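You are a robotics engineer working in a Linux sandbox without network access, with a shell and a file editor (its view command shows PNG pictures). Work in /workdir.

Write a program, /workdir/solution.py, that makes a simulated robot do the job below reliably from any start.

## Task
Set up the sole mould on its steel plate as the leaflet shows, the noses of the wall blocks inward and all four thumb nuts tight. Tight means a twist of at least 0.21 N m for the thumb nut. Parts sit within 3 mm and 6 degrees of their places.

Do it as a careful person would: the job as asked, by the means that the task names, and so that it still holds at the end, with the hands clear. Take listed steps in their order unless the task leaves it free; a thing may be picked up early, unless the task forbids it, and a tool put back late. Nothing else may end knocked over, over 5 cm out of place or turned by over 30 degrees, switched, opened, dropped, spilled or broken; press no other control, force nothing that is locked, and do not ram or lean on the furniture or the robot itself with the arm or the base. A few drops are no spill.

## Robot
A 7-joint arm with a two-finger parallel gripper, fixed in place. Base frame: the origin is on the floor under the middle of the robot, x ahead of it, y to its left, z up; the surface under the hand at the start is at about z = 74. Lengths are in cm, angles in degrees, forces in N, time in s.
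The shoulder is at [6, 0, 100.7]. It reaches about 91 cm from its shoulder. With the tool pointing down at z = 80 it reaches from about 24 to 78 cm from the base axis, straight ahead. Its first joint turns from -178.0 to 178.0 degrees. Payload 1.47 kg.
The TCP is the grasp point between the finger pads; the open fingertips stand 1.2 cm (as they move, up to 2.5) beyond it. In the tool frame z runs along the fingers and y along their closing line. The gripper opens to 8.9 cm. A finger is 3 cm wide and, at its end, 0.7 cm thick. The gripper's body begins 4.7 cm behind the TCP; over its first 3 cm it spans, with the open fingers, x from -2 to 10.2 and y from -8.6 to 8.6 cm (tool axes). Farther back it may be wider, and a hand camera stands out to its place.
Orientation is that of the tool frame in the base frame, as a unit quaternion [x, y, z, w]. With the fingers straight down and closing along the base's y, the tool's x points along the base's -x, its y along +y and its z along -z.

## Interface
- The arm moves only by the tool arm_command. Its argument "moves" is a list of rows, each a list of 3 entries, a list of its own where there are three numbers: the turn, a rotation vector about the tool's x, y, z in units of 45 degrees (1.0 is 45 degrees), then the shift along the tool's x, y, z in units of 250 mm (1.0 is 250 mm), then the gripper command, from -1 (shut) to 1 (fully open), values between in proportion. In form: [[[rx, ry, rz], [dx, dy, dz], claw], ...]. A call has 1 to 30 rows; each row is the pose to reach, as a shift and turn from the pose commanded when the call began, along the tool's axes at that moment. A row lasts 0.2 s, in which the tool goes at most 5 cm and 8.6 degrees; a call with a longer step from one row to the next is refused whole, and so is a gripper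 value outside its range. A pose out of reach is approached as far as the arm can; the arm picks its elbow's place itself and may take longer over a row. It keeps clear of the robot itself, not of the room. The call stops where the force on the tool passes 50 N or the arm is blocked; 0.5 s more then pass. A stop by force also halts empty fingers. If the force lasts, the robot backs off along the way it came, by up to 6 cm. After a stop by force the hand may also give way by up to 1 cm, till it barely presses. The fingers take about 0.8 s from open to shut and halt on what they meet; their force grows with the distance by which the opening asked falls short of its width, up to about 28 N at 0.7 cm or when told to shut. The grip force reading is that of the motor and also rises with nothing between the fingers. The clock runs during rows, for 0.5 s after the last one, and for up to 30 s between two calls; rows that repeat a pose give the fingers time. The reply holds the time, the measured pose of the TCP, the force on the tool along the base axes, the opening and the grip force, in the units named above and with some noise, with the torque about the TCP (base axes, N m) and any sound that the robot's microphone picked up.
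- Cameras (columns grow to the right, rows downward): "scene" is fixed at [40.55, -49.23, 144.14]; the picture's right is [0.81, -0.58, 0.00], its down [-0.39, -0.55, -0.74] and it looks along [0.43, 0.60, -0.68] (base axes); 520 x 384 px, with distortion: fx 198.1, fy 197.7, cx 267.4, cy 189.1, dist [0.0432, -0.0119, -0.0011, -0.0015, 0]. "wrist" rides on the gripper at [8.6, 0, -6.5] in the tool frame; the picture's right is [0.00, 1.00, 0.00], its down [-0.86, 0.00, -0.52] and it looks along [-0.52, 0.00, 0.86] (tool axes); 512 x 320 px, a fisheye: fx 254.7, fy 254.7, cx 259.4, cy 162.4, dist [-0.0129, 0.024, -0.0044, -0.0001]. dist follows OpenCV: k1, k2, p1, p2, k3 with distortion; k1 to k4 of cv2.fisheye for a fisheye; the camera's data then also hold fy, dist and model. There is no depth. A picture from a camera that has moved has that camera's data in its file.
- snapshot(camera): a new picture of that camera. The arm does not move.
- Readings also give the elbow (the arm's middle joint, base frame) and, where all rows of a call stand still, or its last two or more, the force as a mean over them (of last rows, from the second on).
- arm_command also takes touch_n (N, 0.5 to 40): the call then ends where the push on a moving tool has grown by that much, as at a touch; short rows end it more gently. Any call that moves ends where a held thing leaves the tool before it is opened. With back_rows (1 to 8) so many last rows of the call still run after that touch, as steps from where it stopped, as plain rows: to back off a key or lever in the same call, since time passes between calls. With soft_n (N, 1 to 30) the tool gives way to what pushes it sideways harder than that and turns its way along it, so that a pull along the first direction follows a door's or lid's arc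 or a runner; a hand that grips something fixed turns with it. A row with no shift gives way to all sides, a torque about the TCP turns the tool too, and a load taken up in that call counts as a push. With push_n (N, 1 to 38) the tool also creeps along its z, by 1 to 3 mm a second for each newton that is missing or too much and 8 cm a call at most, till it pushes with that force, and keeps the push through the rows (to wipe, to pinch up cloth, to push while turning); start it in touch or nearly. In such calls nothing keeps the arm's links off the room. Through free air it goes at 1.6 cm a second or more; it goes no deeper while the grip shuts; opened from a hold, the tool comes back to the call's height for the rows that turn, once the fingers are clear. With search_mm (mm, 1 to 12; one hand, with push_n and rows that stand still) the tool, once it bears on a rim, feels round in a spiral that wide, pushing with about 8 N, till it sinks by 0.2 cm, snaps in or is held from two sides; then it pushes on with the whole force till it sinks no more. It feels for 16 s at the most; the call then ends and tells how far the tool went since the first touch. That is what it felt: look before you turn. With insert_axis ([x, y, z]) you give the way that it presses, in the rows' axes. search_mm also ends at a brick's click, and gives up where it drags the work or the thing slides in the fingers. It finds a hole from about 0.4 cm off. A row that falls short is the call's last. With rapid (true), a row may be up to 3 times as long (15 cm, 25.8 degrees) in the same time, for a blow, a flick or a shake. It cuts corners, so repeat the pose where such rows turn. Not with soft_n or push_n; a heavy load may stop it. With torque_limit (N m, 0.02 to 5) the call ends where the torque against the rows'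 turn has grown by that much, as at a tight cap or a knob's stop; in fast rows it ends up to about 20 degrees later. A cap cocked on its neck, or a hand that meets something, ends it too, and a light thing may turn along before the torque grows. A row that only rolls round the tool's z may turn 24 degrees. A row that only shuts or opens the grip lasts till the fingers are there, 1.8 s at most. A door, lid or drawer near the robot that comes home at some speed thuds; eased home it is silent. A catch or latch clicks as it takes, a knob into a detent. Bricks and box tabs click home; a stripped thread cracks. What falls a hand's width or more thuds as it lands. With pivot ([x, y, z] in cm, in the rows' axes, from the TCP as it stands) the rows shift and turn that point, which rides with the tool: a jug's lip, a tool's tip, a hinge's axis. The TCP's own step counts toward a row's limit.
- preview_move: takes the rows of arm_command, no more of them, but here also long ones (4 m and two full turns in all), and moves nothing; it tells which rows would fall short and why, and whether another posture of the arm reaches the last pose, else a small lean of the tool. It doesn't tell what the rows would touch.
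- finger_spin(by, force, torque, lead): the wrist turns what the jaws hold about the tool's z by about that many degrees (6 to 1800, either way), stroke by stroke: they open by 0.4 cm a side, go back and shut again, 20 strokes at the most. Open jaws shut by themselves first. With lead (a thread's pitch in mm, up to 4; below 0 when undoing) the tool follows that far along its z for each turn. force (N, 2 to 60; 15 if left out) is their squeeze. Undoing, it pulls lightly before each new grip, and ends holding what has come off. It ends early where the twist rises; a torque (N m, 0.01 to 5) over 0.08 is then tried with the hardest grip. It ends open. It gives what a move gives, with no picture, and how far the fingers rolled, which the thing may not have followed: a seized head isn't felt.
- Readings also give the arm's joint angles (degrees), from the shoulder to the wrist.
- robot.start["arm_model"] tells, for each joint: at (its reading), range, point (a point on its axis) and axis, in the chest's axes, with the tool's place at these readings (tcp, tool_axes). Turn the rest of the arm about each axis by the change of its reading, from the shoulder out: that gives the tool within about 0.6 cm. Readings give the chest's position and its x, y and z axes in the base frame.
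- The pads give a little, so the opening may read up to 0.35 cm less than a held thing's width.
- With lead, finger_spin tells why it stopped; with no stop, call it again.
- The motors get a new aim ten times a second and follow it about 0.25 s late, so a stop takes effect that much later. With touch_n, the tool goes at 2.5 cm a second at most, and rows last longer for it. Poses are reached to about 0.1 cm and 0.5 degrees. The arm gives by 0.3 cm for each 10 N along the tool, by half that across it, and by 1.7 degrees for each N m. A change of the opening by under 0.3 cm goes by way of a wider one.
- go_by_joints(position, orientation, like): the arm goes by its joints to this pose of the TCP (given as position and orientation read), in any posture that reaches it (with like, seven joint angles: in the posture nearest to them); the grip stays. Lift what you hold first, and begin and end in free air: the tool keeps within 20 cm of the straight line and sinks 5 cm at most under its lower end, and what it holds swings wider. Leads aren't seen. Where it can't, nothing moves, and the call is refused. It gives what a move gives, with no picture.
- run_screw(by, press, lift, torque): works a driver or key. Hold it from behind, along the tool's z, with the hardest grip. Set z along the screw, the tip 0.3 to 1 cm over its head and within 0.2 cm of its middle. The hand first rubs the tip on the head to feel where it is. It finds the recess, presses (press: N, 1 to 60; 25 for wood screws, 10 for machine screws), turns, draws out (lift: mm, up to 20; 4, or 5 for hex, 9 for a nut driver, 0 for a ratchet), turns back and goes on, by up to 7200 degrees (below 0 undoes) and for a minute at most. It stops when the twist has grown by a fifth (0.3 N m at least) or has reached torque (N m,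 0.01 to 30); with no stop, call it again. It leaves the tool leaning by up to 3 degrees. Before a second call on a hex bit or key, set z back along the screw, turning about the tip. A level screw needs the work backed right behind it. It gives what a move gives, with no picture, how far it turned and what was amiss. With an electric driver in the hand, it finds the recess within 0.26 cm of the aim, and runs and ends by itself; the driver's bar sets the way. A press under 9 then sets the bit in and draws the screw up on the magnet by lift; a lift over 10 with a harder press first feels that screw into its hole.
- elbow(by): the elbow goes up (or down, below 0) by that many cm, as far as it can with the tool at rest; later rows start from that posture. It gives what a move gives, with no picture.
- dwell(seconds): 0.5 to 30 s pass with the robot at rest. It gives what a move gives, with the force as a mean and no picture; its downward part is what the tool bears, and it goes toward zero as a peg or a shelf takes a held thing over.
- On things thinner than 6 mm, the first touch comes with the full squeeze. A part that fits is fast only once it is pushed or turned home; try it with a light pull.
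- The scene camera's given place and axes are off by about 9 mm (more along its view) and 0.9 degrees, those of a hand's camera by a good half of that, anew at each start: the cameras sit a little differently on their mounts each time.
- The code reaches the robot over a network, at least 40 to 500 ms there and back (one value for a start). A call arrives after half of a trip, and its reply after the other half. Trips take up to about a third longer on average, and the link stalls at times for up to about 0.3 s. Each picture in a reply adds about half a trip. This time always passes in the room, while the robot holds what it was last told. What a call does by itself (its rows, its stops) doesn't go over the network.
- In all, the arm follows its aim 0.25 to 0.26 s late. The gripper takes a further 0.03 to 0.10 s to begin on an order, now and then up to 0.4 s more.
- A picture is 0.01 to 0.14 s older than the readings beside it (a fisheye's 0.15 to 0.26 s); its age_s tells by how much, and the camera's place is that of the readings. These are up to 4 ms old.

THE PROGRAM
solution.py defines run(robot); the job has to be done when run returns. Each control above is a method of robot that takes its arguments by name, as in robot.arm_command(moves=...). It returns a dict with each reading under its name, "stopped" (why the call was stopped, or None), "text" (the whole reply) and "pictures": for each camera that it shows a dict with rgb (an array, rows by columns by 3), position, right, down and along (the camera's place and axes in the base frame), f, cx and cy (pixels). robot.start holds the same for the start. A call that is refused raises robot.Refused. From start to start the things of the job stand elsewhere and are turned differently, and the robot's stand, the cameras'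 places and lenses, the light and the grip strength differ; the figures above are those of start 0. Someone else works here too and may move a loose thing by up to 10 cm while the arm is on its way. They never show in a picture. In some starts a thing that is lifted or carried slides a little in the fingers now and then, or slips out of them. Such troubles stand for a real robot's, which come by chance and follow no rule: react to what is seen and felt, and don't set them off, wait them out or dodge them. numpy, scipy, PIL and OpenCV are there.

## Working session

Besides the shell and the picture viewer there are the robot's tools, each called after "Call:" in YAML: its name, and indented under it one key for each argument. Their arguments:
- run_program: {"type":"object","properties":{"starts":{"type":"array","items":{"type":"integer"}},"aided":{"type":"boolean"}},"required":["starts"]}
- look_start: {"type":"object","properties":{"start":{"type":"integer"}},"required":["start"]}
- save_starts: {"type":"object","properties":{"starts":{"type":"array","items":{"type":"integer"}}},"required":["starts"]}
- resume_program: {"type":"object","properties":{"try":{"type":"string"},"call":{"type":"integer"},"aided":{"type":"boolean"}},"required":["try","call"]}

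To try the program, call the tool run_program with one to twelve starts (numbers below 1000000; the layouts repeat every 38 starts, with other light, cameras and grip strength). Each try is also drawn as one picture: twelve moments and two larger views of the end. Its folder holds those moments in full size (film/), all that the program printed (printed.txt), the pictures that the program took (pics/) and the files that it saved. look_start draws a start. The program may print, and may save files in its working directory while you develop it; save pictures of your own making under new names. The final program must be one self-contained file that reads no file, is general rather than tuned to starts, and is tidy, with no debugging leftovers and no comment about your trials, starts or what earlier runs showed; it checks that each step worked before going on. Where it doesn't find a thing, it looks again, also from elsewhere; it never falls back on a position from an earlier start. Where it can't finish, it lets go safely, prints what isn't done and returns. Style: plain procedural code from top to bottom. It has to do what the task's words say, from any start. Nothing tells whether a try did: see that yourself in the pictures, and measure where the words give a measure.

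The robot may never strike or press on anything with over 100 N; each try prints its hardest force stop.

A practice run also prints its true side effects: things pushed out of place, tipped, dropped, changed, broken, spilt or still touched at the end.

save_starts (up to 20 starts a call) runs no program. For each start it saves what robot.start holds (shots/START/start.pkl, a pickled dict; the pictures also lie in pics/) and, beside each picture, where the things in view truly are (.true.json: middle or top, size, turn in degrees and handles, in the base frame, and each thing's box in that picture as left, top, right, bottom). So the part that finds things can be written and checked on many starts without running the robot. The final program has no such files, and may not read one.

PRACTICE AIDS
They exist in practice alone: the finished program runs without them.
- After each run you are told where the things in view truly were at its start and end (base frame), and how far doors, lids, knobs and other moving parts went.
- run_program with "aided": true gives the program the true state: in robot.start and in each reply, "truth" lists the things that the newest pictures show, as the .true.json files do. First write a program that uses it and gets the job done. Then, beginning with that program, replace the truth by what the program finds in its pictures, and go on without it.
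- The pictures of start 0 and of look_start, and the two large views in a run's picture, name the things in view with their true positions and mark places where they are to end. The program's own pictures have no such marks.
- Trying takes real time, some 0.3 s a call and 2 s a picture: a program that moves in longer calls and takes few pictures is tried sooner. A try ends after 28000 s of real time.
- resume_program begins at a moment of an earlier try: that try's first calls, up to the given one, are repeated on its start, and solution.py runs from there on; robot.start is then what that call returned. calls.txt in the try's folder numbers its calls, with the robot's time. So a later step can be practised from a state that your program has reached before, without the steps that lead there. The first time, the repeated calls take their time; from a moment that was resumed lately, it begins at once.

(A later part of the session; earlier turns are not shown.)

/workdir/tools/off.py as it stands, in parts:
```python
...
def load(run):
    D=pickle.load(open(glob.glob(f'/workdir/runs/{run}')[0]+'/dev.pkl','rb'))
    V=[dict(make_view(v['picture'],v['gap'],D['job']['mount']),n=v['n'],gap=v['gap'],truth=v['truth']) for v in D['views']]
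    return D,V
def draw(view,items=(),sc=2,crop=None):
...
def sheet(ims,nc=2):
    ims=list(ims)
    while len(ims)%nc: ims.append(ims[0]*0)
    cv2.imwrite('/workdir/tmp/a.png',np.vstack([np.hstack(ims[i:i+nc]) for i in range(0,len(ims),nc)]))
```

```bash
cd /workdir && ls -la . src tools && cat src/1_geometry.py src/2_things.py
```

```text
.:
total 72
drwxr-xr-x  9 agent agent  4096 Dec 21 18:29 .
drwxr-xr-x 22 root  root   4096 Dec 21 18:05 ..
drwxr-xr-x  2 agent agent  4096 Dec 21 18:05 pics
drwxr-xr-x 12 agent agent  4096 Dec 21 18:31 runs
drwxr-xr-x 22 agent agent  4096 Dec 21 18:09 shots
-rw-r--r--  1 agent agent 30975 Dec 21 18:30 solution.py
drwxr-xr-x  2 agent agent  4096 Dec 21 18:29 src
drwxr-xr-x  3 agent agent  4096 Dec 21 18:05 start0
drwxr-xr-x  2 agent agent  4096 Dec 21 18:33 tmp
drwxr-xr-x  2 agent agent  4096 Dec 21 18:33 tools

src:
total 52
drwxr-xr-x 2 agent agent  4096 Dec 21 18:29 .
drwxr-xr-x 9 agent agent  4096 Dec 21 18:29 ..
-rw-r--r-- 1 agent agent  4482 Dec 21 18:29 1_geometry.py
-rw-r--r-- 1 agent agent  2972 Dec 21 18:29 2_things.py
-rw-r--r-- 1 agent agent 15555 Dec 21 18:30 3_vision.py
-rw-r--r-- 1 agent agent  4263 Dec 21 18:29 4_motion.py
-rw-r--r-- 1 agent agent  2046 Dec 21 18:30 5_survey.py
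-rw-r--r-- 1 agent agent   425 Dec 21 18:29 9_dev.py

tools:
total 40
drwxr-xr-x 2 agent agent 4096 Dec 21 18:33 .
drwxr-xr-x 9 agent agent 4096 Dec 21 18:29 ..
-rw-r--r-- 1 agent agent 3440 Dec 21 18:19 base.py
-rw-r--r-- 1 agent agent 6540 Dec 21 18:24 core.py
-rw-r--r-- 1 agent agent 1232 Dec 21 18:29 dev_tail.py
-rw-r--r-- 1 agent agent  486 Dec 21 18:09 mont.py
-rw-r--r-- 1 agent agent 1173 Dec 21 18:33 off.py
-rw-r--r-- 1 agent agent  579 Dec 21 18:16 show.py
-rw-r--r-- 1 agent agent 1492 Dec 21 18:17 vis.py
"""Set up the sole mould: sole bed, arch pad, heel and toe pads, wall blocks, covers, thumb nuts.

Lengths are in cm and angles in degrees. A pose is a 4 x 4 matrix. The frame of a part
has its origin under the part's middle; that of the plate lies on the plate's top, with
x toward the toe. The dict called job carries the robot and all that is known so far.
"""
import cv2
import numpy as np
from numpy.linalg import inv, norm
from scipy.optimize import least_squares
from scipy.spatial.transform import Rotation


class GiveUp(Exception):
    """A step cannot be finished."""


# ---------------------------------------------------------------- poses and outlines

def wrap(angle):
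    return (angle + 180) % 360 - 180


def twist(six):
    """The pose with this shift and this rotation vector."""
    matrix = np.eye(4)
    matrix[:3, :3] = Rotation.from_rotvec(six[3:], degrees=True).as_matrix()
    matrix[:3, 3] = six[:3]
    return matrix


def untwist(matrix):
    return np.r_[matrix[:3, 3], Rotation.from_matrix(matrix[:3, :3]).as_rotvec(degrees=True)]


def pose(x=0, y=0, z=0, yaw=0):
    return twist([x, y, z, 0, 0, yaw])


def apply(matrix, points):
    return np.asarray(points, float) @ matrix[:3, :3].T + matrix[:3, 3]


def turned_about(point, rotation):
    return pose(*point) @ twist([0, 0, 0, *rotation]) @ inv(pose(*point))


def yaw_of(matrix):
    return np.degrees(np.arctan2(matrix[1, 0], matrix[0, 0]))


def tilt_of(matrix):
    return np.degrees(np.arccos(min(1, abs(matrix[2, 2]))))


def ring(x, y, radius, count=20):
    angle = np.arange(count) * 2 * np.pi / count
    return np.c_[x + radius * np.cos(angle), y + radius * np.sin(angle)]


def box(x0, x1, y0, y1):
    (x0, x1), (y0, y1) = sorted((x0, x1)), sorted((y0, y1))
    return np.array([(x0, y0), (x1, y0), (x1, y1), (x0, y1)], float)


def rounded(x, half_x, half_y, radius):
    corners = []
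    for quarter, (side_x, side_y) in enumerate([(1, 1), (-1, 1), (-1, -1), (1, -1)]):
        angle = np.radians(90 * quarter + np.linspace(2, 88, 5))
        corners.append(np.c_[x + side_x * (half_x - radius) + radius * np.cos(angle),
                             side_y * (half_y - radius) + radius * np.sin(angle)])
    return np.vstack(corners)


def mirrored(half):
    """The counter-clockwise outline made of this half and its mirror image in the x axis."""
    half = np.array(half, float)
    whole = np.vstack([half, half[half[:, 1] != 0][::-1] * [1, -1]])
    return whole if cv2.contourArea(whole.astype(np.float32), True) > 0 else whole[::-1]


TOP, FOOT, UPRIGHT, FLAT = range(4)
RELIEF_CELL = 0.04


def solid(prisms, hollows=(), step=0.2):
    """Points on the edges, and a height map, of upright prisms (outline, low, high) with hollows on top."""
    height = max(high for _, _, high in prisms)
    rows = []
    for outline, low, high in [*prisms, *[(hollow[::-1], height, height) for hollow in hollows]]:
        sides = np.roll(outline, -1, 0) - outline
        along = sides / norm(sides, axis=1, keepdims=True)
        outward = along[:, ::-1] * [1, -1]
        for i, corner in enumerate(outline):
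            count = max(1, round(norm(sides[i]) / step))
            for share in (np.arange(count) + 0.5) / count:
                for sort, z in [(TOP, high), (FOOT, low)] if high > low else [(FLAT, high)]:
                    rows.append([*corner + share * sides[i], z, *along[i], 0,
                                 *outward[i], *outward[i], high - low, sort])
            for z in np.arange(low + step, high - step / 2, step):
                rows.append([*corner, z, 0, 0, 1, *outward[i], *outward[i - 1], high - low, UPRIGHT])
    rows = np.array(rows)
    extent = np.abs(rows[:, :2]).max(0) + 0.5
    relief = np.zeros((2 * extent[::-1] / RELIEF_CELL).astype(int), np.float32)
    for outline, _, high in sorted(prisms, key=lambda prism: prism[2]):
        cv2.fillPoly(relief, [np.round((outline + extent) / RELIEF_CELL).astype(np.int32)], float(high))
    face = relief.copy()
    for hollow in hollows:
        cv2.fillPoly(face, [np.round((hollow + extent) / RELIEF_CELL).astype(np.int32)], 0)
    return dict(points=rows[:, :3], along=rows[:, 3:6], outward=rows[:, 6:8], outward_before=rows[:, 8:10],
                wall=rows[:, 10], sort=rows[:, 11], height=height, extent=extent, outline=prisms[0][0],
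                relief=cv2.erode(relief, np.ones((5, 5))),
                face=np.argwhere(face[::3, ::3] > 0)[:, ::-1] * 3 * RELIEF_CELL - extent)


# ---------------------------------------------------------------- the things of the job

BENCH_Z = 74.0
PLATE_THICKNESS = 1.4
POSTS = [(x, y) for y in (7.0, -7.0) for x in (-8.8, 8.8)]
LABELS = [box(-16.1, -11.5, -9.1, -7.5), box(11.5, 16.1, -9.1, -7.5)]
RIBS = [box(x - 0.22, x + 0.22, 5.24 * side, 9.1 * side) for x in (-6.9, -2.3, 2.3, 6.9) for side in (1, -1)]
RIBS += [box(-7.12, 7.12, 8.87 * side, 9.39 * side) for side in (1, -1)]
PINS = [(x, y * side, height) for side in (1, -1) for x, y, height in
        [(-13.9, 1.4, 2.0), (13.9, 2.1, 2.0), (-4.6, 7.6, 1.4), (0, 7.6, 1.4), (4.6, 7.6, 1.4)]]
PINS += [(-8, 0, 0.8), (6, 0, 0.8)]
PLATE = solid([(label, 0, 0) for label in LABELS] + [(rib, 0, 0.8) for rib in RIBS]
              + [(ring(x, y, 0.39, 12), 0, height) for x, y, height in PINS]
              + [(ring(x, y, 0.9), 0, 2.75) for x, y in POSTS]
              + [(ring(x, y, 0.37, 12), 2.75, 4.75) for x, y in POSTS], step=0.25)

SOLE = mirrored([(-11.05, 0), (-10.9, 0.85), (-10.5, 1.6), (-10, 2.15), (-9, 2.73), (-8, 2.9), (-7, 2.88),
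                 (-6, 2.8), (-5, 2.68), (-4, 2.55), (-3, 2.48), (-2, 2.52), (-1, 2.65), (0, 2.83), (1, 3.05),
                 (2, 3.27), (3, 3.5), (4, 3.7), (5, 3.73), (6, 3.6), (7, 3.38), (8, 3.03), (9, 2.55),
                 (10, 1.85), (10.6, 1.15), (10.95, 0.5), (11.05, 0)])
HEEL = mirrored([(-3.83, 3.13), (-0.05, 4.86), (3.8, 4.86), (3.8, 3.36), (2.9, 3.2), (2.0, 2.83), (1.25, 2.25),
                 (0.68, 1.5), (0.38, 0.75), (0.28, 0)])
TOE = mirrored([(3.83, 3.13), (0.05, 4.86), (-3.8, 4.86), (-3.8, 3.28), (-2.9, 3.0), (-2.0, 2.52), (-1.25, 1.9),
                (-0.68, 1.2), (-0.36, 0.55), (-0.26, 0)])


def wall_block(length, hue):
    """A wall block with its nose toward -x."""
    half = length / 2
    outline = mirrored([(half, 1.98), (0.6 - half, 1.98), (-half, 1.2)])
    return dict(shape=solid([(outline, 0, 2.8)], [ring(half - 1.15, 0, 0.46)]), hue=hue, period=360)


KINDS = {
    'sole bed': dict(shape=solid([(SOLE, 0, 1.3)], [ring(-8, 0, 0.46), ring(6, 0, 0.46), rounded(-1.8, 2.28, 1.48, 0.8)]),
                     shade='dark', period=360),
    'arch pad': dict(shape=solid([(rounded(0, 2.19, 1.39, 0.7), 0, 1.4)]), shade='white', period=180),
    'heel pad': dict(shape=solid([(HEEL, 0, 2.8)], [ring(-2.1, y, 0.46) for y in (1.4, -1.4)]), hue=46, period=360),
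    'toe pad': dict(shape=solid([(TOE, 0, 2.8)], [ring(2.1, y, 0.46) for y in (2.1, -2.1)]), hue=22, period=360),
    'red wall block': wall_block(5.3, 1),
    'blue wall block': wall_block(5.4, 222),
    'green wall block': wall_block(4.6, 132),
    'slotted cover': dict(shape=solid([(rounded(0, 10.38, 1.58, 0.4), 0, 0.8)],
                                      [ring(-8.8, 0, 0.47), ring(8.8, 0, 0.47), rounded(0, 6.6, 0.5, 0.48)]),
                          shade='steel', period=180, lies_at=1.0),
    'thumb nut': dict(shape=solid([(ring(0, 0, 1.37, 40), 0, 1.5)], [ring(0, 0, 0.42)]), hue=42, period=0),
}
```

```bash
cd /workdir && cat src/3_vision.py
```

```text
# ---------------------------------------------------------------- seeing

CAMERA_IN_TOOL = pose(8.63, 0, -6.49, 90) @ twist([0, 0, 0, -31.12, 0, 0])


def tip_length(gap):
    """How far the fingertips stand beyond the TCP at this opening."""
    return np.sqrt(5.5 ** 2 - (gap / 2 - 0.9) ** 2) - 2.97


def sample(image, x, y):
    rows = len(x)
    values = cv2.remap(image, np.float32(x).reshape(rows, -1), np.float32(y).reshape(rows, -1), cv2.INTER_LINEAR)
    return values.reshape(x.shape + image.shape[2:])


def project(view, points):
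    lens = view['lens']
    local = apply(inv(view['camera']), points)
    radius = np.hypot(local[..., 0], local[..., 1]) + 1e-9
    angle = np.arctan2(radius, local[..., 2])
    scale = angle * np.polyval([*lens['dist'][::-1], 1], np.minimum(angle, 1.5) ** 2) / radius
    return np.stack([lens['cx'] + lens['f'] * scale * local[..., 0],
                     lens['cy'] + lens['fy'] * scale * local[..., 1]], -1)


def sight_lines(lens, pixels):
    """Unit vectors, in the camera's axes, through these pixels."""
    plane = (pixels - [lens['cx'], lens['cy']]) / [lens['f'], lens['fy']]
    radius = angle = norm(plane, axis=1) + 1e-9
    for _ in range(8):
        angle = radius / np.polyval([*lens['dist'][::-1], 1], angle ** 2)
    return np.c_[plane * (np.sin(angle) / radius)[:, None], np.cos(angle)]


def make_view(picture, gap, mount):
    """A picture of the hand camera, balanced to grey, with its poses and a mask of what the fingers leave clear."""
    given = np.eye(4)
    axes = np.array([picture['right'], picture['down'], picture['along']]).T
    given[:3, :3], given[:3, 3] = Rotation.from_matrix(axes).as_matrix(), picture['position']
    image = picture['rgb'].astype(np.float32)
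    greyish = image[(image.min(2) > 0.75 * image.max(2)) & (image.min(2) > 60)]
    if len(greyish) > 1000:
        image *= 150 / np.median(greyish, axis=0)
    view = dict(given=given, camera=given @ mount, tool=given @ inv(CAMERA_IN_TOOL), lens=picture, image=image)
    clear = np.zeros(image.shape[:2], np.uint8)
    cv2.circle(clear, (round(picture['cx']), round(picture['cy'])), round(1.07 * picture['f']), 1, -1)
    for side in (1, -1):
        for half_x, inner, outer, low, high in [(1.5, 0, 0.85, 0, 4), (1.5, 0, 1.2, 1.4, 4), (2, 0, 2.2, 3.7, 6),
                                                (1.7, 1, 4.5, 4.6, 6)]:
            corners = [(x, side * (gap / 2 + y), tip_length(gap) - z)
                       for x in (half_x, -half_x) for y in (inner, outer) for z in (low, high)]
            cv2.fillConvexPoly(clear, cv2.convexHull(np.int32(project(view, apply(view['tool'], corners)))), 0)
    view['clear'] = cv2.erode(clear, np.ones((7, 7)), borderValue=0).astype(np.float32)
    return view


def visible_edges(shape, eye):
    """Which edge points of a shape show from this place, given in the shape's frame."""
    points, sort = shape['points'], shape['sort']
    toward = eye - points
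    facing = (toward[:, :2] * shape['outward']).sum(1)
    facing_before = (toward[:, :2] * shape['outward_before']).sum(1)
    wall_pixels = 255 * shape['wall'] * facing / (toward ** 2).sum(1)
    chosen = np.flatnonzero((sort == FLAT) | (sort == TOP) & ((facing <= 0) | (wall_pixels > 3.5))
                            | (sort == FOOT) & (facing > 0) | (sort == UPRIGHT) & (facing * facing_before < 0))
    rise = np.clip((shape['height'] - points[chosen, 2]) / np.maximum(toward[chosen, 2], 1e-3), 0, 1)
    shares = np.outer(rise, np.linspace(0, 1, int(10 * shape['height'])))
    rays = points[chosen, None] + toward[chosen, None] * shares[..., None]
    cells = (rays[..., :2] + shape['extent']) / RELIEF_CELL
    return chosen[(sample(shape['relief'], cells[..., 0], cells[..., 1]) < rays[..., 2] + 0.05).all(1)]


def seek_edges(view, points, along, reach):
    """For each point the nearest strong edge within reach pixels: its pixel, its normal and its contrast."""
    pixels = project(view, points)
    tangent = project(view, points + 0.01 * along) - pixels
    tangent /= norm(tangent, axis=1, keepdims=True) + 1e-12
    normal = tangent[:, ::-1] * [1, -1]
    offsets = np.arange(-reach - 1, reach + 1.01, 0.25)
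    grid = (pixels[:, None, None] + normal[:, None, None] * offsets[:, None, None]
            + tangent[:, None, None] * np.array([-1.2, -0.4, 0.4, 1.2])[:, None])
    profile = sample(view['image'], grid[..., 0], grid[..., 1]).mean(2)
    slope, offsets = norm(profile[:, 6:] - profile[:, :-6], axis=2), offsets[3:-3]
    middle = slope[:, 1:-1]
    merit = ((middle >= slope[:, :-2]) & (middle > slope[:, 2:])) * np.sqrt(middle)
    best = (merit * np.exp(-0.5 * (offsets[1:-1] / reach) ** 2)).argmax(1) + 1
    before, peak, after = (slope[np.arange(len(best)), best + k] for k in (-1, 0, 1))
    found = (merit.max(1) > 0) & (peak > 9)
    shift = offsets[best] + 0.125 * (before - after) / np.minimum(before - 2 * peak + after, -1e-6)
    return pixels + normal * (shift * found)[:, None], normal, peak * found


def fit(views, shape, start, slack, pivot=None, mount_slack=0, reaches=(4, 3, 2, 1.5), hidden=None):
    """Move a shape till its edges lie on those in the views.

    slack tells how far it may shift and turn in the axes of pivot, mount_slack the same for the camera.
    Gives the pose, the share of the edge points that found an edge, and the change of the camera's mount.
    """
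    pivot = start if pivot is None else pivot
    scale = np.r_[slack, np.zeros(6) + mount_slack]
    free = np.flatnonzero(scale)

    def unpack(values):
        change = np.zeros(12)
        change[free] = values * scale[free]
        return pivot @ twist(change[:6]) @ inv(pivot) @ start, twist(change[6:])

    def misses(values):
        placed, remount = unpack(values)
        return np.concatenate([((project(dict(view, camera=view['camera'] @ remount), apply(placed, points))
                                 - pixels) * normal).sum(1) for view, points, pixels, normal, _ in matches])

    values = np.zeros(len(free))
    for reach in reaches:
        placed, remount = unpack(values)
        matches = []
        for view in views:
            moved = dict(view, camera=view['camera'] @ remount)
            chosen = visible_edges(shape, apply(inv(placed), moved['camera'][:3, 3]))
            if hidden is not None:
                chosen = chosen[~hidden(shape['points'][chosen])]
            chosen = chosen[sample(view['clear'], *project(moved, apply(placed, shape['points'][chosen])).T) > 0.5]
            if len(chosen) > 0:
                points, along = shape['points'][chosen], shape['along'][chosen] @ placed[:3, :3].T
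                matches.append((view, points, *seek_edges(moved, apply(placed, points), along, reach)))
        if sum(len(match[1]) for match in matches) < 25:
            return start, 0.0, np.eye(4)
        contrast = np.concatenate([match[4] for match in matches])
        miss = misses(values)
        slopes = np.array([misses(values + 1e-3 * unit) - miss for unit in np.eye(len(free))]).T / 1e-3
        step = np.zeros(len(free))
        for round_ in range(8):
            spread = reach * (1.0, 0.6, 0.35)[min(round_, 2)]
            weight = np.minimum(contrast / 40, 1) / (1 + ((miss + slopes @ step) / spread) ** 2) ** 2
            step = -np.linalg.solve(slopes.T @ (slopes * weight[:, None]) + np.eye(len(free)),
                                    slopes.T @ (weight * miss) + values)
        values += step
    placed, remount = unpack(values)
    return placed, np.mean((contrast > 0) & (np.abs(misses(values)) < 0.9)), remount


def from_above(views, frame, half, cell):
    """The xy plane of frame, out to half, as the views show it, and a mask of where they do."""
    x, y = np.meshgrid(*(np.arange(-h, h + cell / 2, cell) for h in half))
    points = apply(frame, np.stack([x, y, 0 * x], -1))
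    image, best = np.full(x.shape + (3,), 150, np.float32), np.zeros(x.shape)
    for view in views:
        u, v = np.moveaxis(project(view, points), -1, 0)
        toward = view['camera'][:3, 3] - points
        merit = (sample(view['clear'], u, v) > 0.5) * toward[..., 2] / norm(toward, axis=2) ** 3
        merit[toward[..., 2] < 0.45 * norm(toward, axis=2)] = 0
        image[merit > best] = sample(view['image'], u, v)[merit > best]
        best = np.maximum(best, merit)
    return image, best > 0


def ramp(values, low, high):
    return np.clip((values - low) / (high - low), 0, 1).astype(np.float32)


def likeness(image, kind, cell):
    """How much each pixel of a picture from above looks like the top of this kind, from 0 to 1."""
    hue, saturation, value = cv2.split(cv2.cvtColor(image, cv2.COLOR_RGB2HSV))
    if 'hue' in kind:
        tolerance = 14 if kind['hue'] < 90 else 35
        return ramp(np.abs(wrap(hue - kind['hue'])), 1.5 * tolerance, 0.7 * tolerance) * ramp(saturation, 0.15, 0.35)
    grey = ramp(saturation, 0.45, 0.3)
    if kind['shade'] == 'dark':
        return grey * ramp(value, 115, 90)
    if kind['shade'] == 'steel':
        return grey * ramp(value, 45, 65)
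    around = cv2.medianBlur(np.uint8(np.clip(value * 0.7, 1, 255)), 2 * int(4.5 / cell) + 1) / 0.7
    return grey * ramp(value / around, 1.04, 1.16)


def correlate(image, points, weights, yaw, cell):
    """At each pixel, the weighted mean of the image over these points, turned by yaw and moved there."""
    cells = np.round(points @ pose(yaw=yaw)[:2, :2].T / cell).astype(int)
    half = np.abs(cells).max(0)
    kernel = np.zeros(2 * half[::-1] + 1, np.float32)
    np.add.at(kernel, tuple((cells + half).T[::-1]), weights / len(points))
    return cv2.filter2D(image, -1, kernel, borderType=cv2.BORDER_CONSTANT)


def best_places(score_at, yaws, frame, half, cell, apart, count):
    """The highest peaks of score_at(yaw), at least apart from each other, as (pose, score)."""
    best, best_yaw = score_at(yaws[0]), yaws[0]
    for yaw in yaws[1:]:
        score = score_at(yaw)
        best, best_yaw = np.maximum(best, score), np.where(score > best, yaw, best_yaw)
    best_yaw = np.broadcast_to(best_yaw, best.shape)
    places = []
    for _ in range(count):
        row, column = np.unravel_index(best.argmax(), best.shape)
        places.append((frame @ pose(column * cell - half[0], row * cell - half[1], 0, best_yaw[row, column]),
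                       best[row, column]))
        cv2.circle(best, (int(column), int(row)), int(apart / cell), -1.0, -1)
    return places


def find_plate(view, yaws):
    """The plate's pose by its dark ribs and white labels, and how well they match."""
    frame, half, cell = pose(*view['camera'][:2, 3], BENCH_Z + PLATE_THICKNESS + 0.3), (45, 45), 0.25
    image, seen = from_above([view], frame, half, cell)
    grey = np.log(cv2.GaussianBlur(image.mean(2), (0, 0), 0.6) + 10)
    seen = cv2.erode(np.uint8(seen), np.ones((9, 9)))
    dark = ramp(cv2.morphologyEx(grey, cv2.MORPH_BLACKHAT, np.ones((9, 9))), 0.1, 0.5) * seen
    light = ramp(cv2.morphologyEx(grey, cv2.MORPH_TOPHAT, np.ones((13, 13))), 0.1, 0.4) * seen
    dark, light = (cv2.GaussianBlur(layer, (0, 0), 0.8) for layer in (dark, light))
    ribs, labels, bare = (solid([(outline, 0, 1) for outline in outlines])['face']
                          for outlines in (RIBS, LABELS, [box(-12, 12, 1.5, 4), box(-12, 12, -4, -1.5)]))

    def score_at(yaw):
        return (correlate(dark, ribs, 1, yaw, cell) - correlate(dark + light, bare, 1, yaw, cell)
                + 0.4 * correlate(light, labels, 1, yaw, cell))

    placed, score = best_places(score_at, yaws, frame, half, cell, 10, 1)[0]
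    return pose(z=-0.3) @ placed, score


def find(views, name, frame, half, count=1):
    """Parts of this name that stand on the xy plane of frame within half of its origin, best first."""
    kind = KINDS[name]
    shape = kind['shape']
    radius = norm(shape['outline'], axis=1).max()
    cell = np.clip(radius / 22, 0.12, 0.25)
    wider = np.add(half, radius + 0.5)
    image, seen = from_above(views, frame @ pose(z=shape['height']), wider, cell)
    like = likeness(image, kind, cell) * seen
    if like.sum() * cell ** 2 < 2:
        return []
    smooth = cv2.GaussianBlur(image, (0, 0), 0.7)
    across, down = cv2.Sobel(smooth, -1, 1, 0) / 8, cv2.Sobel(smooth, -1, 0, 1) / 8
    direction = ((across + 1j * down) ** 2).sum(2) / ((across ** 2 + down ** 2).sum(2) + 40)
    direction *= cv2.erode(np.uint8(seen), np.ones((7, 7)))
    real, imaginary = (cv2.GaussianBlur(np.float32(part), (0, 0), 0.6) for part in (direction.real, direction.imag))
    rim = np.isin(shape['sort'], (TOP, FLAT))
    rim_points, rim_direction = shape['points'][rim, :2], (shape['outward'][rim] @ [1, 1j]) ** 2
    x, y = np.meshgrid(*(np.arange(-h, h + cell / 2, cell) for h in wider))
    allowed = np.float32((np.abs(x) <= half[0]) & (np.abs(y) <= half[1]))

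    def score_at(yaw):
        weights = rim_direction * np.exp(2j * np.radians(yaw))
        edges = (correlate(real, rim_points, weights.real, yaw, cell)
                 + correlate(imaginary, rim_points, weights.imag, yaw, cell))
        return edges * correlate(like, shape['face'], 1, yaw, cell) * allowed

    yaws = np.arange(0, max(kind['period'], 1), min(6, np.degrees(2 * cell / radius)))
    found = []
    for guess, score in best_places(score_at, yaws, frame, wider, cell, 2.5, count):
        if score > 0.15:
            turns = (0, 90, 180, 270) if 'block' in name else (0,)
            fits = [fit(views, shape, guess @ pose(yaw=yaw), [1, 1, 0, 0, 0, 10 * bool(kind['period'])])
                    for yaw in turns]
            placed, support, _ = max(fits, key=lambda result: result[1])
            found.append(dict(name=name, pose=placed, support=support, score=score))
    return found


def calibrate_mount(views):
    """How the camera truly sits on the hand: so that the sight lines to features seen twice meet."""
    sift = cv2.SIFT_create(contrastThreshold=0.02)
    features = []
    for view in views:
        grey = cv2.cvtColor(view['lens']['rgb'], cv2.COLOR_RGB2GRAY)
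        grey, clear = (cv2.resize(layer, None, fx=2, fy=2, interpolation=cv2.INTER_CUBIC)
                       for layer in (grey, np.uint8(view['clear'])))
        points, descriptors = sift.detectAndCompute(grey, clear)
        pixels = np.array([point.pt for point in points]) / 2 - 0.375
        features.append((view['given'], sight_lines(view['lens'], pixels), descriptors))
    pairs = []
    for i, (given_a, lines_a, descriptors_a) in enumerate(features):
        for given_b, lines_b, descriptors_b in features[:i]:
            good = [best for best, second in cv2.BFMatcher().knnMatch(descriptors_a, descriptors_b, k=2)
                    if best.distance < 0.65 * second.distance]
            pairs.append((given_a, lines_a[[match.queryIdx for match in good]],
                          given_b, lines_b[[match.trainIdx for match in good]]))

    def misses(six):
        pixels = [np.asarray(six) * 0.5]
        for given_a, lines_a, given_b, lines_b in pairs:
            a, b = given_a @ twist(six), given_b @ twist(six)
            base = (b - a)[:3, 3]
            normal_a, normal_b = np.cross(base, lines_a @ a[:3, :3].T), np.cross(base, lines_b @ b[:3, :3].T)
            pixels.append(255 * (normal_a * (lines_b @ b[:3, :3].T)).sum(1)
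                          / np.sqrt((normal_a ** 2 + normal_b ** 2).sum(1) + 1e-9))
        return np.concatenate(pixels)

    six = np.zeros(6)
    for spread in (4, 1.5, 0.4):
        six = least_squares(misses, six, loss='cauchy', f_scale=spread).x
    return twist(six)
```

```bash
cd /workdir && cat src/4_motion.py src/5_survey.py src/9_dev.py tools/dev_tail.py tools/off.py
```

```text
# ---------------------------------------------------------------- moving

SHOULDER = np.array([6.0, 0.0, 100.7])
FULL_GAP = 8.9
EASY_SPAN = 62.5
DOWN = twist([0, 0, 0, 0, 180, 0])


def note(job, reply):
    job['reading'] = reply
    job['tool'] = np.eye(4)
    job['tool'][:3, :3], job['tool'][:3, 3] = Rotation.from_quat(reply['orientation']).as_matrix(), reply['position']
    return reply


def look(job):
    picture = job['robot'].snapshot(camera='wrist')['pictures']['wrist']
    view = make_view(picture, job['reading']['finger_gap'], job['mount'])
    job['tool'] = view['tool']
    return view


def azimuth(point):
    return np.degrees(np.arctan2(point[1], point[0] - SHOULDER[0]))


def radius_of(point):
    return norm(point[:2] - SHOULDER[:2])


def to_polar(tool):
    """A tool pose as radius and azimuth about the shoulder, height, roll (about that of the last joint) and lean."""
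    level = pose(yaw=-azimuth(tool[:3, 3])) @ tool
    axis = np.cross([0, 0, -1], level[:3, 2])
    lean = axis * tilt_of(tool) / max(norm(axis), 1e-9)
    roll = -yaw_of(twist([0, 0, 0, *-lean]) @ level)
    return np.array([radius_of(tool[:3, 3]), azimuth(tool[:3, 3]), tool[2, 3], roll, lean[0], lean[1]])


def from_polar(polar):
    radius, bearing, z, roll, lean_x, lean_y = polar
    return pose(*SHOULDER[:2], 0, bearing) @ twist([radius, 0, z, lean_x, lean_y, 0]) @ pose(yaw=180 - roll) @ DOWN


def span(tool):
    """How far the wrist is from the shoulder at this tool pose; the straight arm spans 64.9."""
    flange = apply(tool, [0, 0, -24.7]) - SHOULDER
    along = flange @ tool[:3, 2]
    return np.hypot(along, norm(flange - along * tool[:3, 2]) - 7.6)


def leaned_into_reach(tool, point, limit):
    """The tool pose, leaned outward about this point as little as lets the arm span it."""
    axis = pose(yaw=azimuth(point))[:3, 1]
    for angle in np.arange(0, 45, 0.25):
        leaned = turned_about(point, -angle * axis) @ tool
        if span(leaned) <= limit:
            break
    return leaned


def command(job, poses, **options):
    """Run through these tool poses in one call."""
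    steps = [untwist(inv(job['tool']) @ tool) for tool in poses]
    claw = 2 * job['opening'] / FULL_GAP - 1
    moves = [[(step[3:] / 45).tolist(), (step[:3] / 25).tolist(), float(claw)] for step in steps]
    return note(job, job['robot'].arm_command(moves=moves, **options))


def straight(job, goal, step=2.0, **options):
    """A short move along a line."""
    start, change = job['tool'], untwist(inv(job['tool']) @ goal)
    count = int(min(28, max(1, np.ceil(norm(change[:3]) / step), np.ceil(norm(change[3:]) / 6))))
    return command(job, [start @ twist(change * k / count) for k in [*range(1, count + 1), count]], **options)


def travel(job, goal):
    """A move round the shoulder that keeps the last joint within its range and the elbow up."""
    for _ in range(6):
        start, end = to_polar(job['tool']), to_polar(goal)
        joint = job['reading']['joint angles'][6]
        start[3] = joint + wrap(start[3] - joint)
        for count in range(1, 200):
            shares = np.r_[0, np.cumsum(np.minimum(np.minimum(np.arange(1, count + 1), np.arange(count, 0, -1)), 3))]
            path = [from_polar(start + (end - start) * share / shares[-1]) for share in shares]
            steps = np.array([untwist(inv(a) @ b) for a, b in zip(path, path[1:])])
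            if norm(steps[:, :3], axis=1).max() < 4.5 and norm(steps[:, 3:], axis=1).max() < 8:
                break
        reply = command(job, (path[1:] + [goal])[:22])
        if abs(reply['joint angles'][2]) > 25 and not reply['stopped']:
            note(job, job['robot'].elbow(by=12))
        if reply['stopped'] or count < 22:
            break
    return reply


def view_pose(target, distance, roll=0, lean=None):
    """A tool pose from which the hand camera has the target in its middle."""
    radius = radius_of(target)
    lean = np.interp(radius, [24, 42], [0, 31]) if lean is None else lean
    for more in range(0, 40, 2):
        tool = from_polar([radius, azimuth(target), 0, roll, 0, -lean - more])
        tool[:3, 3] += target - apply(tool @ CAMERA_IN_TOOL, [0, 0, distance])
        if span(tool) < EASY_SPAN:
            break
    return tool


# ---------------------------------------------------------------- finding the plate and the parts

def locate_plate(job):
    """Find the plate, then measure it and the camera's mount together from several sides."""
    for bearing in (12, 40, -20, 70, -50):
        travel(job, view_pose(apply(pose(*SHOULDER[:2], 0, bearing), [52, 0, BENCH_Z]), 42))
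        plate, score = find_plate(look(job), np.arange(0, 360, 4))
        print('PLATE', untwist(plate).round(1), score)
        if score < 0.3:
            continue
        views = []
        for roll, lean, distance in [(0, 28, 27), (-60, 0, 28), (-125, 0, 28), (0, 0, 28), (60, 0, 28), (125, 0, 28)]:
            travel(job, view_pose(plate[:3, 3], distance, roll, lean))
            views.append(look(job))
        mount = calibrate_mount(views)
        views = [dict(view, camera=view['given'] @ mount) for view in views]
        plate, score = find_plate(views[0], yaw_of(plate) + np.arange(-6, 6.1))
        fits = [fit(views, PLATE, plate @ pose(yaw=yaw), [1, 1, 0.5, 0, 0, 3], mount_slack=0.1,
                    reaches=(4, 3, 2, 1.5, 1.5)) for yaw in (0, 180)]
        plate, support, remount = max(fits, key=lambda result: result[1])
        print('PLATE', untwist(plate).round(2), score, [f[1] for f in fits], untwist(mount).round(2), untwist(remount).round(3))
        if support > 0.4:
            job.update(plate=plate, mount=mount @ remount, bench=plate[2, 3] - PLATE_THICKNESS)
            return
    raise GiveUp('the mould plate was not found')


def bench_frame(job):
    """A frame on the bench under the plate's middle, with x along the plate and y away from the robot."""
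    plate = job['plate']
    flip = 0 if plate[:2, 1] @ (plate[:3, 3] - SHOULDER)[:2] > 0 else 180
    return plate @ pose(z=-PLATE_THICKNESS, yaw=flip)


def survey(job):
    frame = bench_frame(job)
    views = []
    for x, y in [(-42, -8), (-22, 0), (0, -4), (22, 0), (42, -8)]:
        travel(job, view_pose(apply(frame, [x, y, 0]), 36))
        views.append(look(job))
    return views


def run(robot):
    job = dict(robot=robot, mount=np.eye(4), opening=FULL_GAP)
    note(job, robot.start)
    locate_plate(job)
    views = survey(job)
    DEV['job'] = {k: job[k] for k in ('plate', 'mount', 'bench')}
    frame = bench_frame(job)
    for x, y in [(-40, 22), (38, 28), (0, 30)]:
        travel(job, view_pose(apply(frame, [x, y - 8, 0]), 34, 100 * (1 if x > 0 else -1) if x else 0, 10)); look(job)
    dump()


import pickle, time
np.set_printoptions(suppress=True, linewidth=200)
DEV = dict(views=[], truth={})
class Spy:
    def __init__(s, r): s.r = r; s.start = r.start; s.Refused = r.Refused; s.n = 0; s.keep(r.start)
    def keep(s, reply):
        for t in reply.get('truth') or []:
            DEV['truth'][(t['name'], tuple(t['centre']))] = t
        if reply.get('truth'): DEV['last'] = reply['truth']
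    def __getattr__(s, name):
        def call(**kw):
            reply = getattr(s.r, name)(**kw); s.n += 1; DEV['n'] = s.n; s.keep(reply)
            if reply.get('stopped') and 'touch_n' not in kw: print('  #%d STOP' % s.n, name, reply['stopped'][:150])
            return reply
        return call
def dump(): pickle.dump(DEV, open('dev.pkl', 'wb'))
_look = look
def look(job):
    v = _look(job)
    DEV['views'].append(dict(n=DEV['n'], picture=v['lens'], gap=job['reading']['finger_gap'], mount=job['mount'], joints=job['reading']['joint angles'], truth=DEV.get('last')))
    DEV['job'] = {k: job.get(k) for k in ('plate', 'mount', 'bench')}
    return v
_run = run
def run(robot):
    t = time.time()
    try: _run(Spy(robot))
    finally: dump(); print('real %.0f s, cpu %.0f s' % (time.time() - t, time.process_time()))
import glob,pickle,time,sys
exec(''.join(open(f).read() for f in sorted(glob.glob('/workdir/src/[1-7]*.py'))))
np.set_printoptions(suppress=True,linewidth=200)
def load(run):
    D=pickle.load(open(glob.glob(f'/workdir/runs/{run}')[0]+'/dev.pkl','rb'))
    V=[dict(make_view(v['picture'],v['gap'],D['job']['mount']),n=v['n'],gap=v['gap'],truth=v['truth']) for v in D['views']]
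    return D,V
def draw(view,items=(),sc=2,crop=None):
    im=cv2.resize(view['lens']['rgb'][:,:,::-1],None,fx=sc,fy=sc,interpolation=cv2.INTER_CUBIC)
    for shape,P in items:
        ch=visible_edges(shape,apply(inv(P),view['camera'][:3,3])); uv=project(view,apply(P,shape['points'][ch]))
        uv=uv[sample(view['clear'],*uv.T)>.5]
        for q in (uv+.5)*sc-.5: cv2.circle(im,tuple(np.int32(q*16)),10,(255,0,255),-1,cv2.LINE_AA,4)
    if crop: im=im[int(crop[1]*sc):int(crop[3]*sc),int(crop[0]*sc):int(crop[2]*sc)].copy()
    cv2.putText(im,str(view.get('n')),(5,20),0,0.6,(0,255,255),2)
    return im
def sheet(ims,nc=2):
    ims=list(ims)
    while len(ims)%nc: ims.append(ims[0]*0)
    cv2.imwrite('/workdir/tmp/a.png',np.vstack([np.hstack(ims[i:i+nc]) for i in range(0,len(ims),nc)]))
```

View /workdir/start0/pics/000_scene.png

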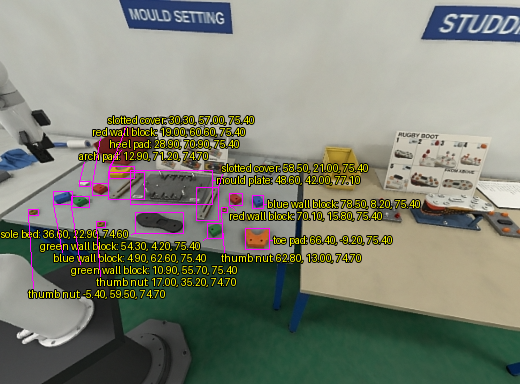

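```bash
cd /workdir && cat > tmp/t1.py <<'E'
exec(open('/workdir/tools/off.py').read())
D,V=load('008_start16')
print(len(V))
sheet([draw(v,sc=1) for v in V],3)
for k,t in D['truth'].items(): print(t)
E
python3 tmp/t1.py; ls shots/0 shots/0/pics; ls runs runs/008_start16
```

```text
15
{'name': 'mould plate', 'centre': [54.7, -17.7, 77.1], 'size': [34.0, 20.0, 6.2], 'yaw': 95.0, 'tilt': 0, 'foot_top_z': [74.0, 80.2]}
{'name': 'sole bed', 'centre': [31.5, -28.6, 74.6], 'size': [22.2, 7.5, 1.3], 'yaw': 95.0, 'tilt': 0, 'foot_top_z': [74.0, 75.3]}
{'name': 'arch pad', 'centre': [29.7, 17.6, 74.7], 'size': [4.4, 2.8, 1.4], 'yaw': 26.0, 'tilt': 0, 'foot_top_z': [74.0, 75.4]}
{'name': 'heel pad', 'centre': [48.3, 19.8, 75.4], 'size': [7.7, 9.8, 2.8], 'yaw': -19.0, 'tilt': 0, 'foot_top_z': [74.0, 76.8]}
{'name': 'toe pad', 'centre': [62.7, -60.2, 75.4], 'size': [7.7, 9.8, 2.8], 'yaw': 173.0, 'tilt': 0, 'foot_top_z': [74.0, 76.8]}
{'name': 'red wall block', 'centre': [45.6, -69.7, 75.4], 'size': [4.0, 5.3, 2.8], 'yaw': -153.0, 'tilt': 0, 'foot_top_z': [74.0, 76.8]}
{'name': 'blue wall block', 'centre': [44.9, -50.5, 75.4], 'size': [4.0, 5.4, 2.8], 'yaw': -68.0, 'tilt': 0, 'foot_top_z': [74.0, 76.8]}
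{'name': 'green wall block', 'centre': [31.4, -44.2, 75.4], 'size': [4.0, 4.6, 2.8], 'yaw': 0.0, 'tilt': 0, 'foot_top_z': [74.0, 76.8]}
{'name': 'slotted cover', 'centre': [48.1, -39.3, 75.4], 'size': [20.8, 3.2, 0.8], 'yaw': 0.0, 'tilt': 0, 'foot_top_z': [75.0, 75.8]}
{'name': 'red wall block', 'centre': [61.7, 17.6, 75.4], 'size': [4.0, 5.3, 2.8], 'yaw': -123.0, 'tilt': 0, 'foot_top_z': [74.0, 76.8]}
{'name': 'blue wall block', 'centre': [73.2, 10.6, 75.4], 'size': [4.0, 5.4, 2.8], 'yaw': 177.0, 'tilt': 0, 'foot_top_z': [74.0, 76.8]}
{'name': 'green wall block', 'centre': [37.4, 23.3, 75.4], 'size': [4.0, 4.6, 2.8], 'yaw': -81.0, 'tilt': 0, 'foot_top_z': [74.0, 76.8]}
{'name': 'slotted cover', 'centre': [40.9, 6.9, 75.4], 'size': [20.8, 3.2, 0.8], 'yaw': -14.0, 'tilt': 0, 'foot_top_z': [75.0, 75.8]}
{'name': 'thumb nut', 'centre': [38.5, 14.9, 74.7], 'size': [2.8, 2.8, 1.5], 'yaw': 26.0, 'tilt': 0, 'foot_top_z': [74.0, 75.5]}
{'name': 'thumb nut', 'centre': [29.3, 31.6, 74.7], 'size': [2.8, 2.8, 1.5], 'yaw': -40.0, 'tilt': 0, 'foot_top_z': [74.0, 75.5]}
{'name': 'thumb nut', 'centre': [55.8, -46.7, 74.7], 'size': [2.8, 2.8, 1.5], 'yaw': 138.0, 'tilt': 0, 'foot_top_z': [74.0, 75.5]}
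{'name': 'parts bin', 'centre': [80.1, 28.5, 80.2], 'size': [15.0, 23.5, 12.5], 'yaw': -92.0, 'tilt': 0, 'foot_top_z': [74.0, 86.5], 'handles': [[68.7, 28.9, 80.5]]}
{'name': 'leaflet', 'centre': [81.0, -18.7, 87.3], 'size': [42.0, 19.3, 26.5], 'yaw': -92.0, 'tilt': 0, 'foot_top_z': [74.0, 100.5]}
{'name': 'calculator', 'centre': [80.1, -60.5, 75.0], 'size': [10.0, 14.5, 2.0], 'yaw': -102.0, 'tilt': 0, 'foot_top_z': [74.0, 76.0]}
shots/0:
pics
start.pkl

shots/0/pics:
000_scene.json
000_scene.png
000_scene.true.json
000_wrist.json
000_wrist.png
000_wrist.true.json
runs:
002_start1
003_start3
004_start3
005_start3
006_start3
007_start3
008_start12
008_start16
008_start2
008_start5

runs/008_start16:
calls.txt
dev.pkl
film
film.png
pics
printed.txt
solution.py
```

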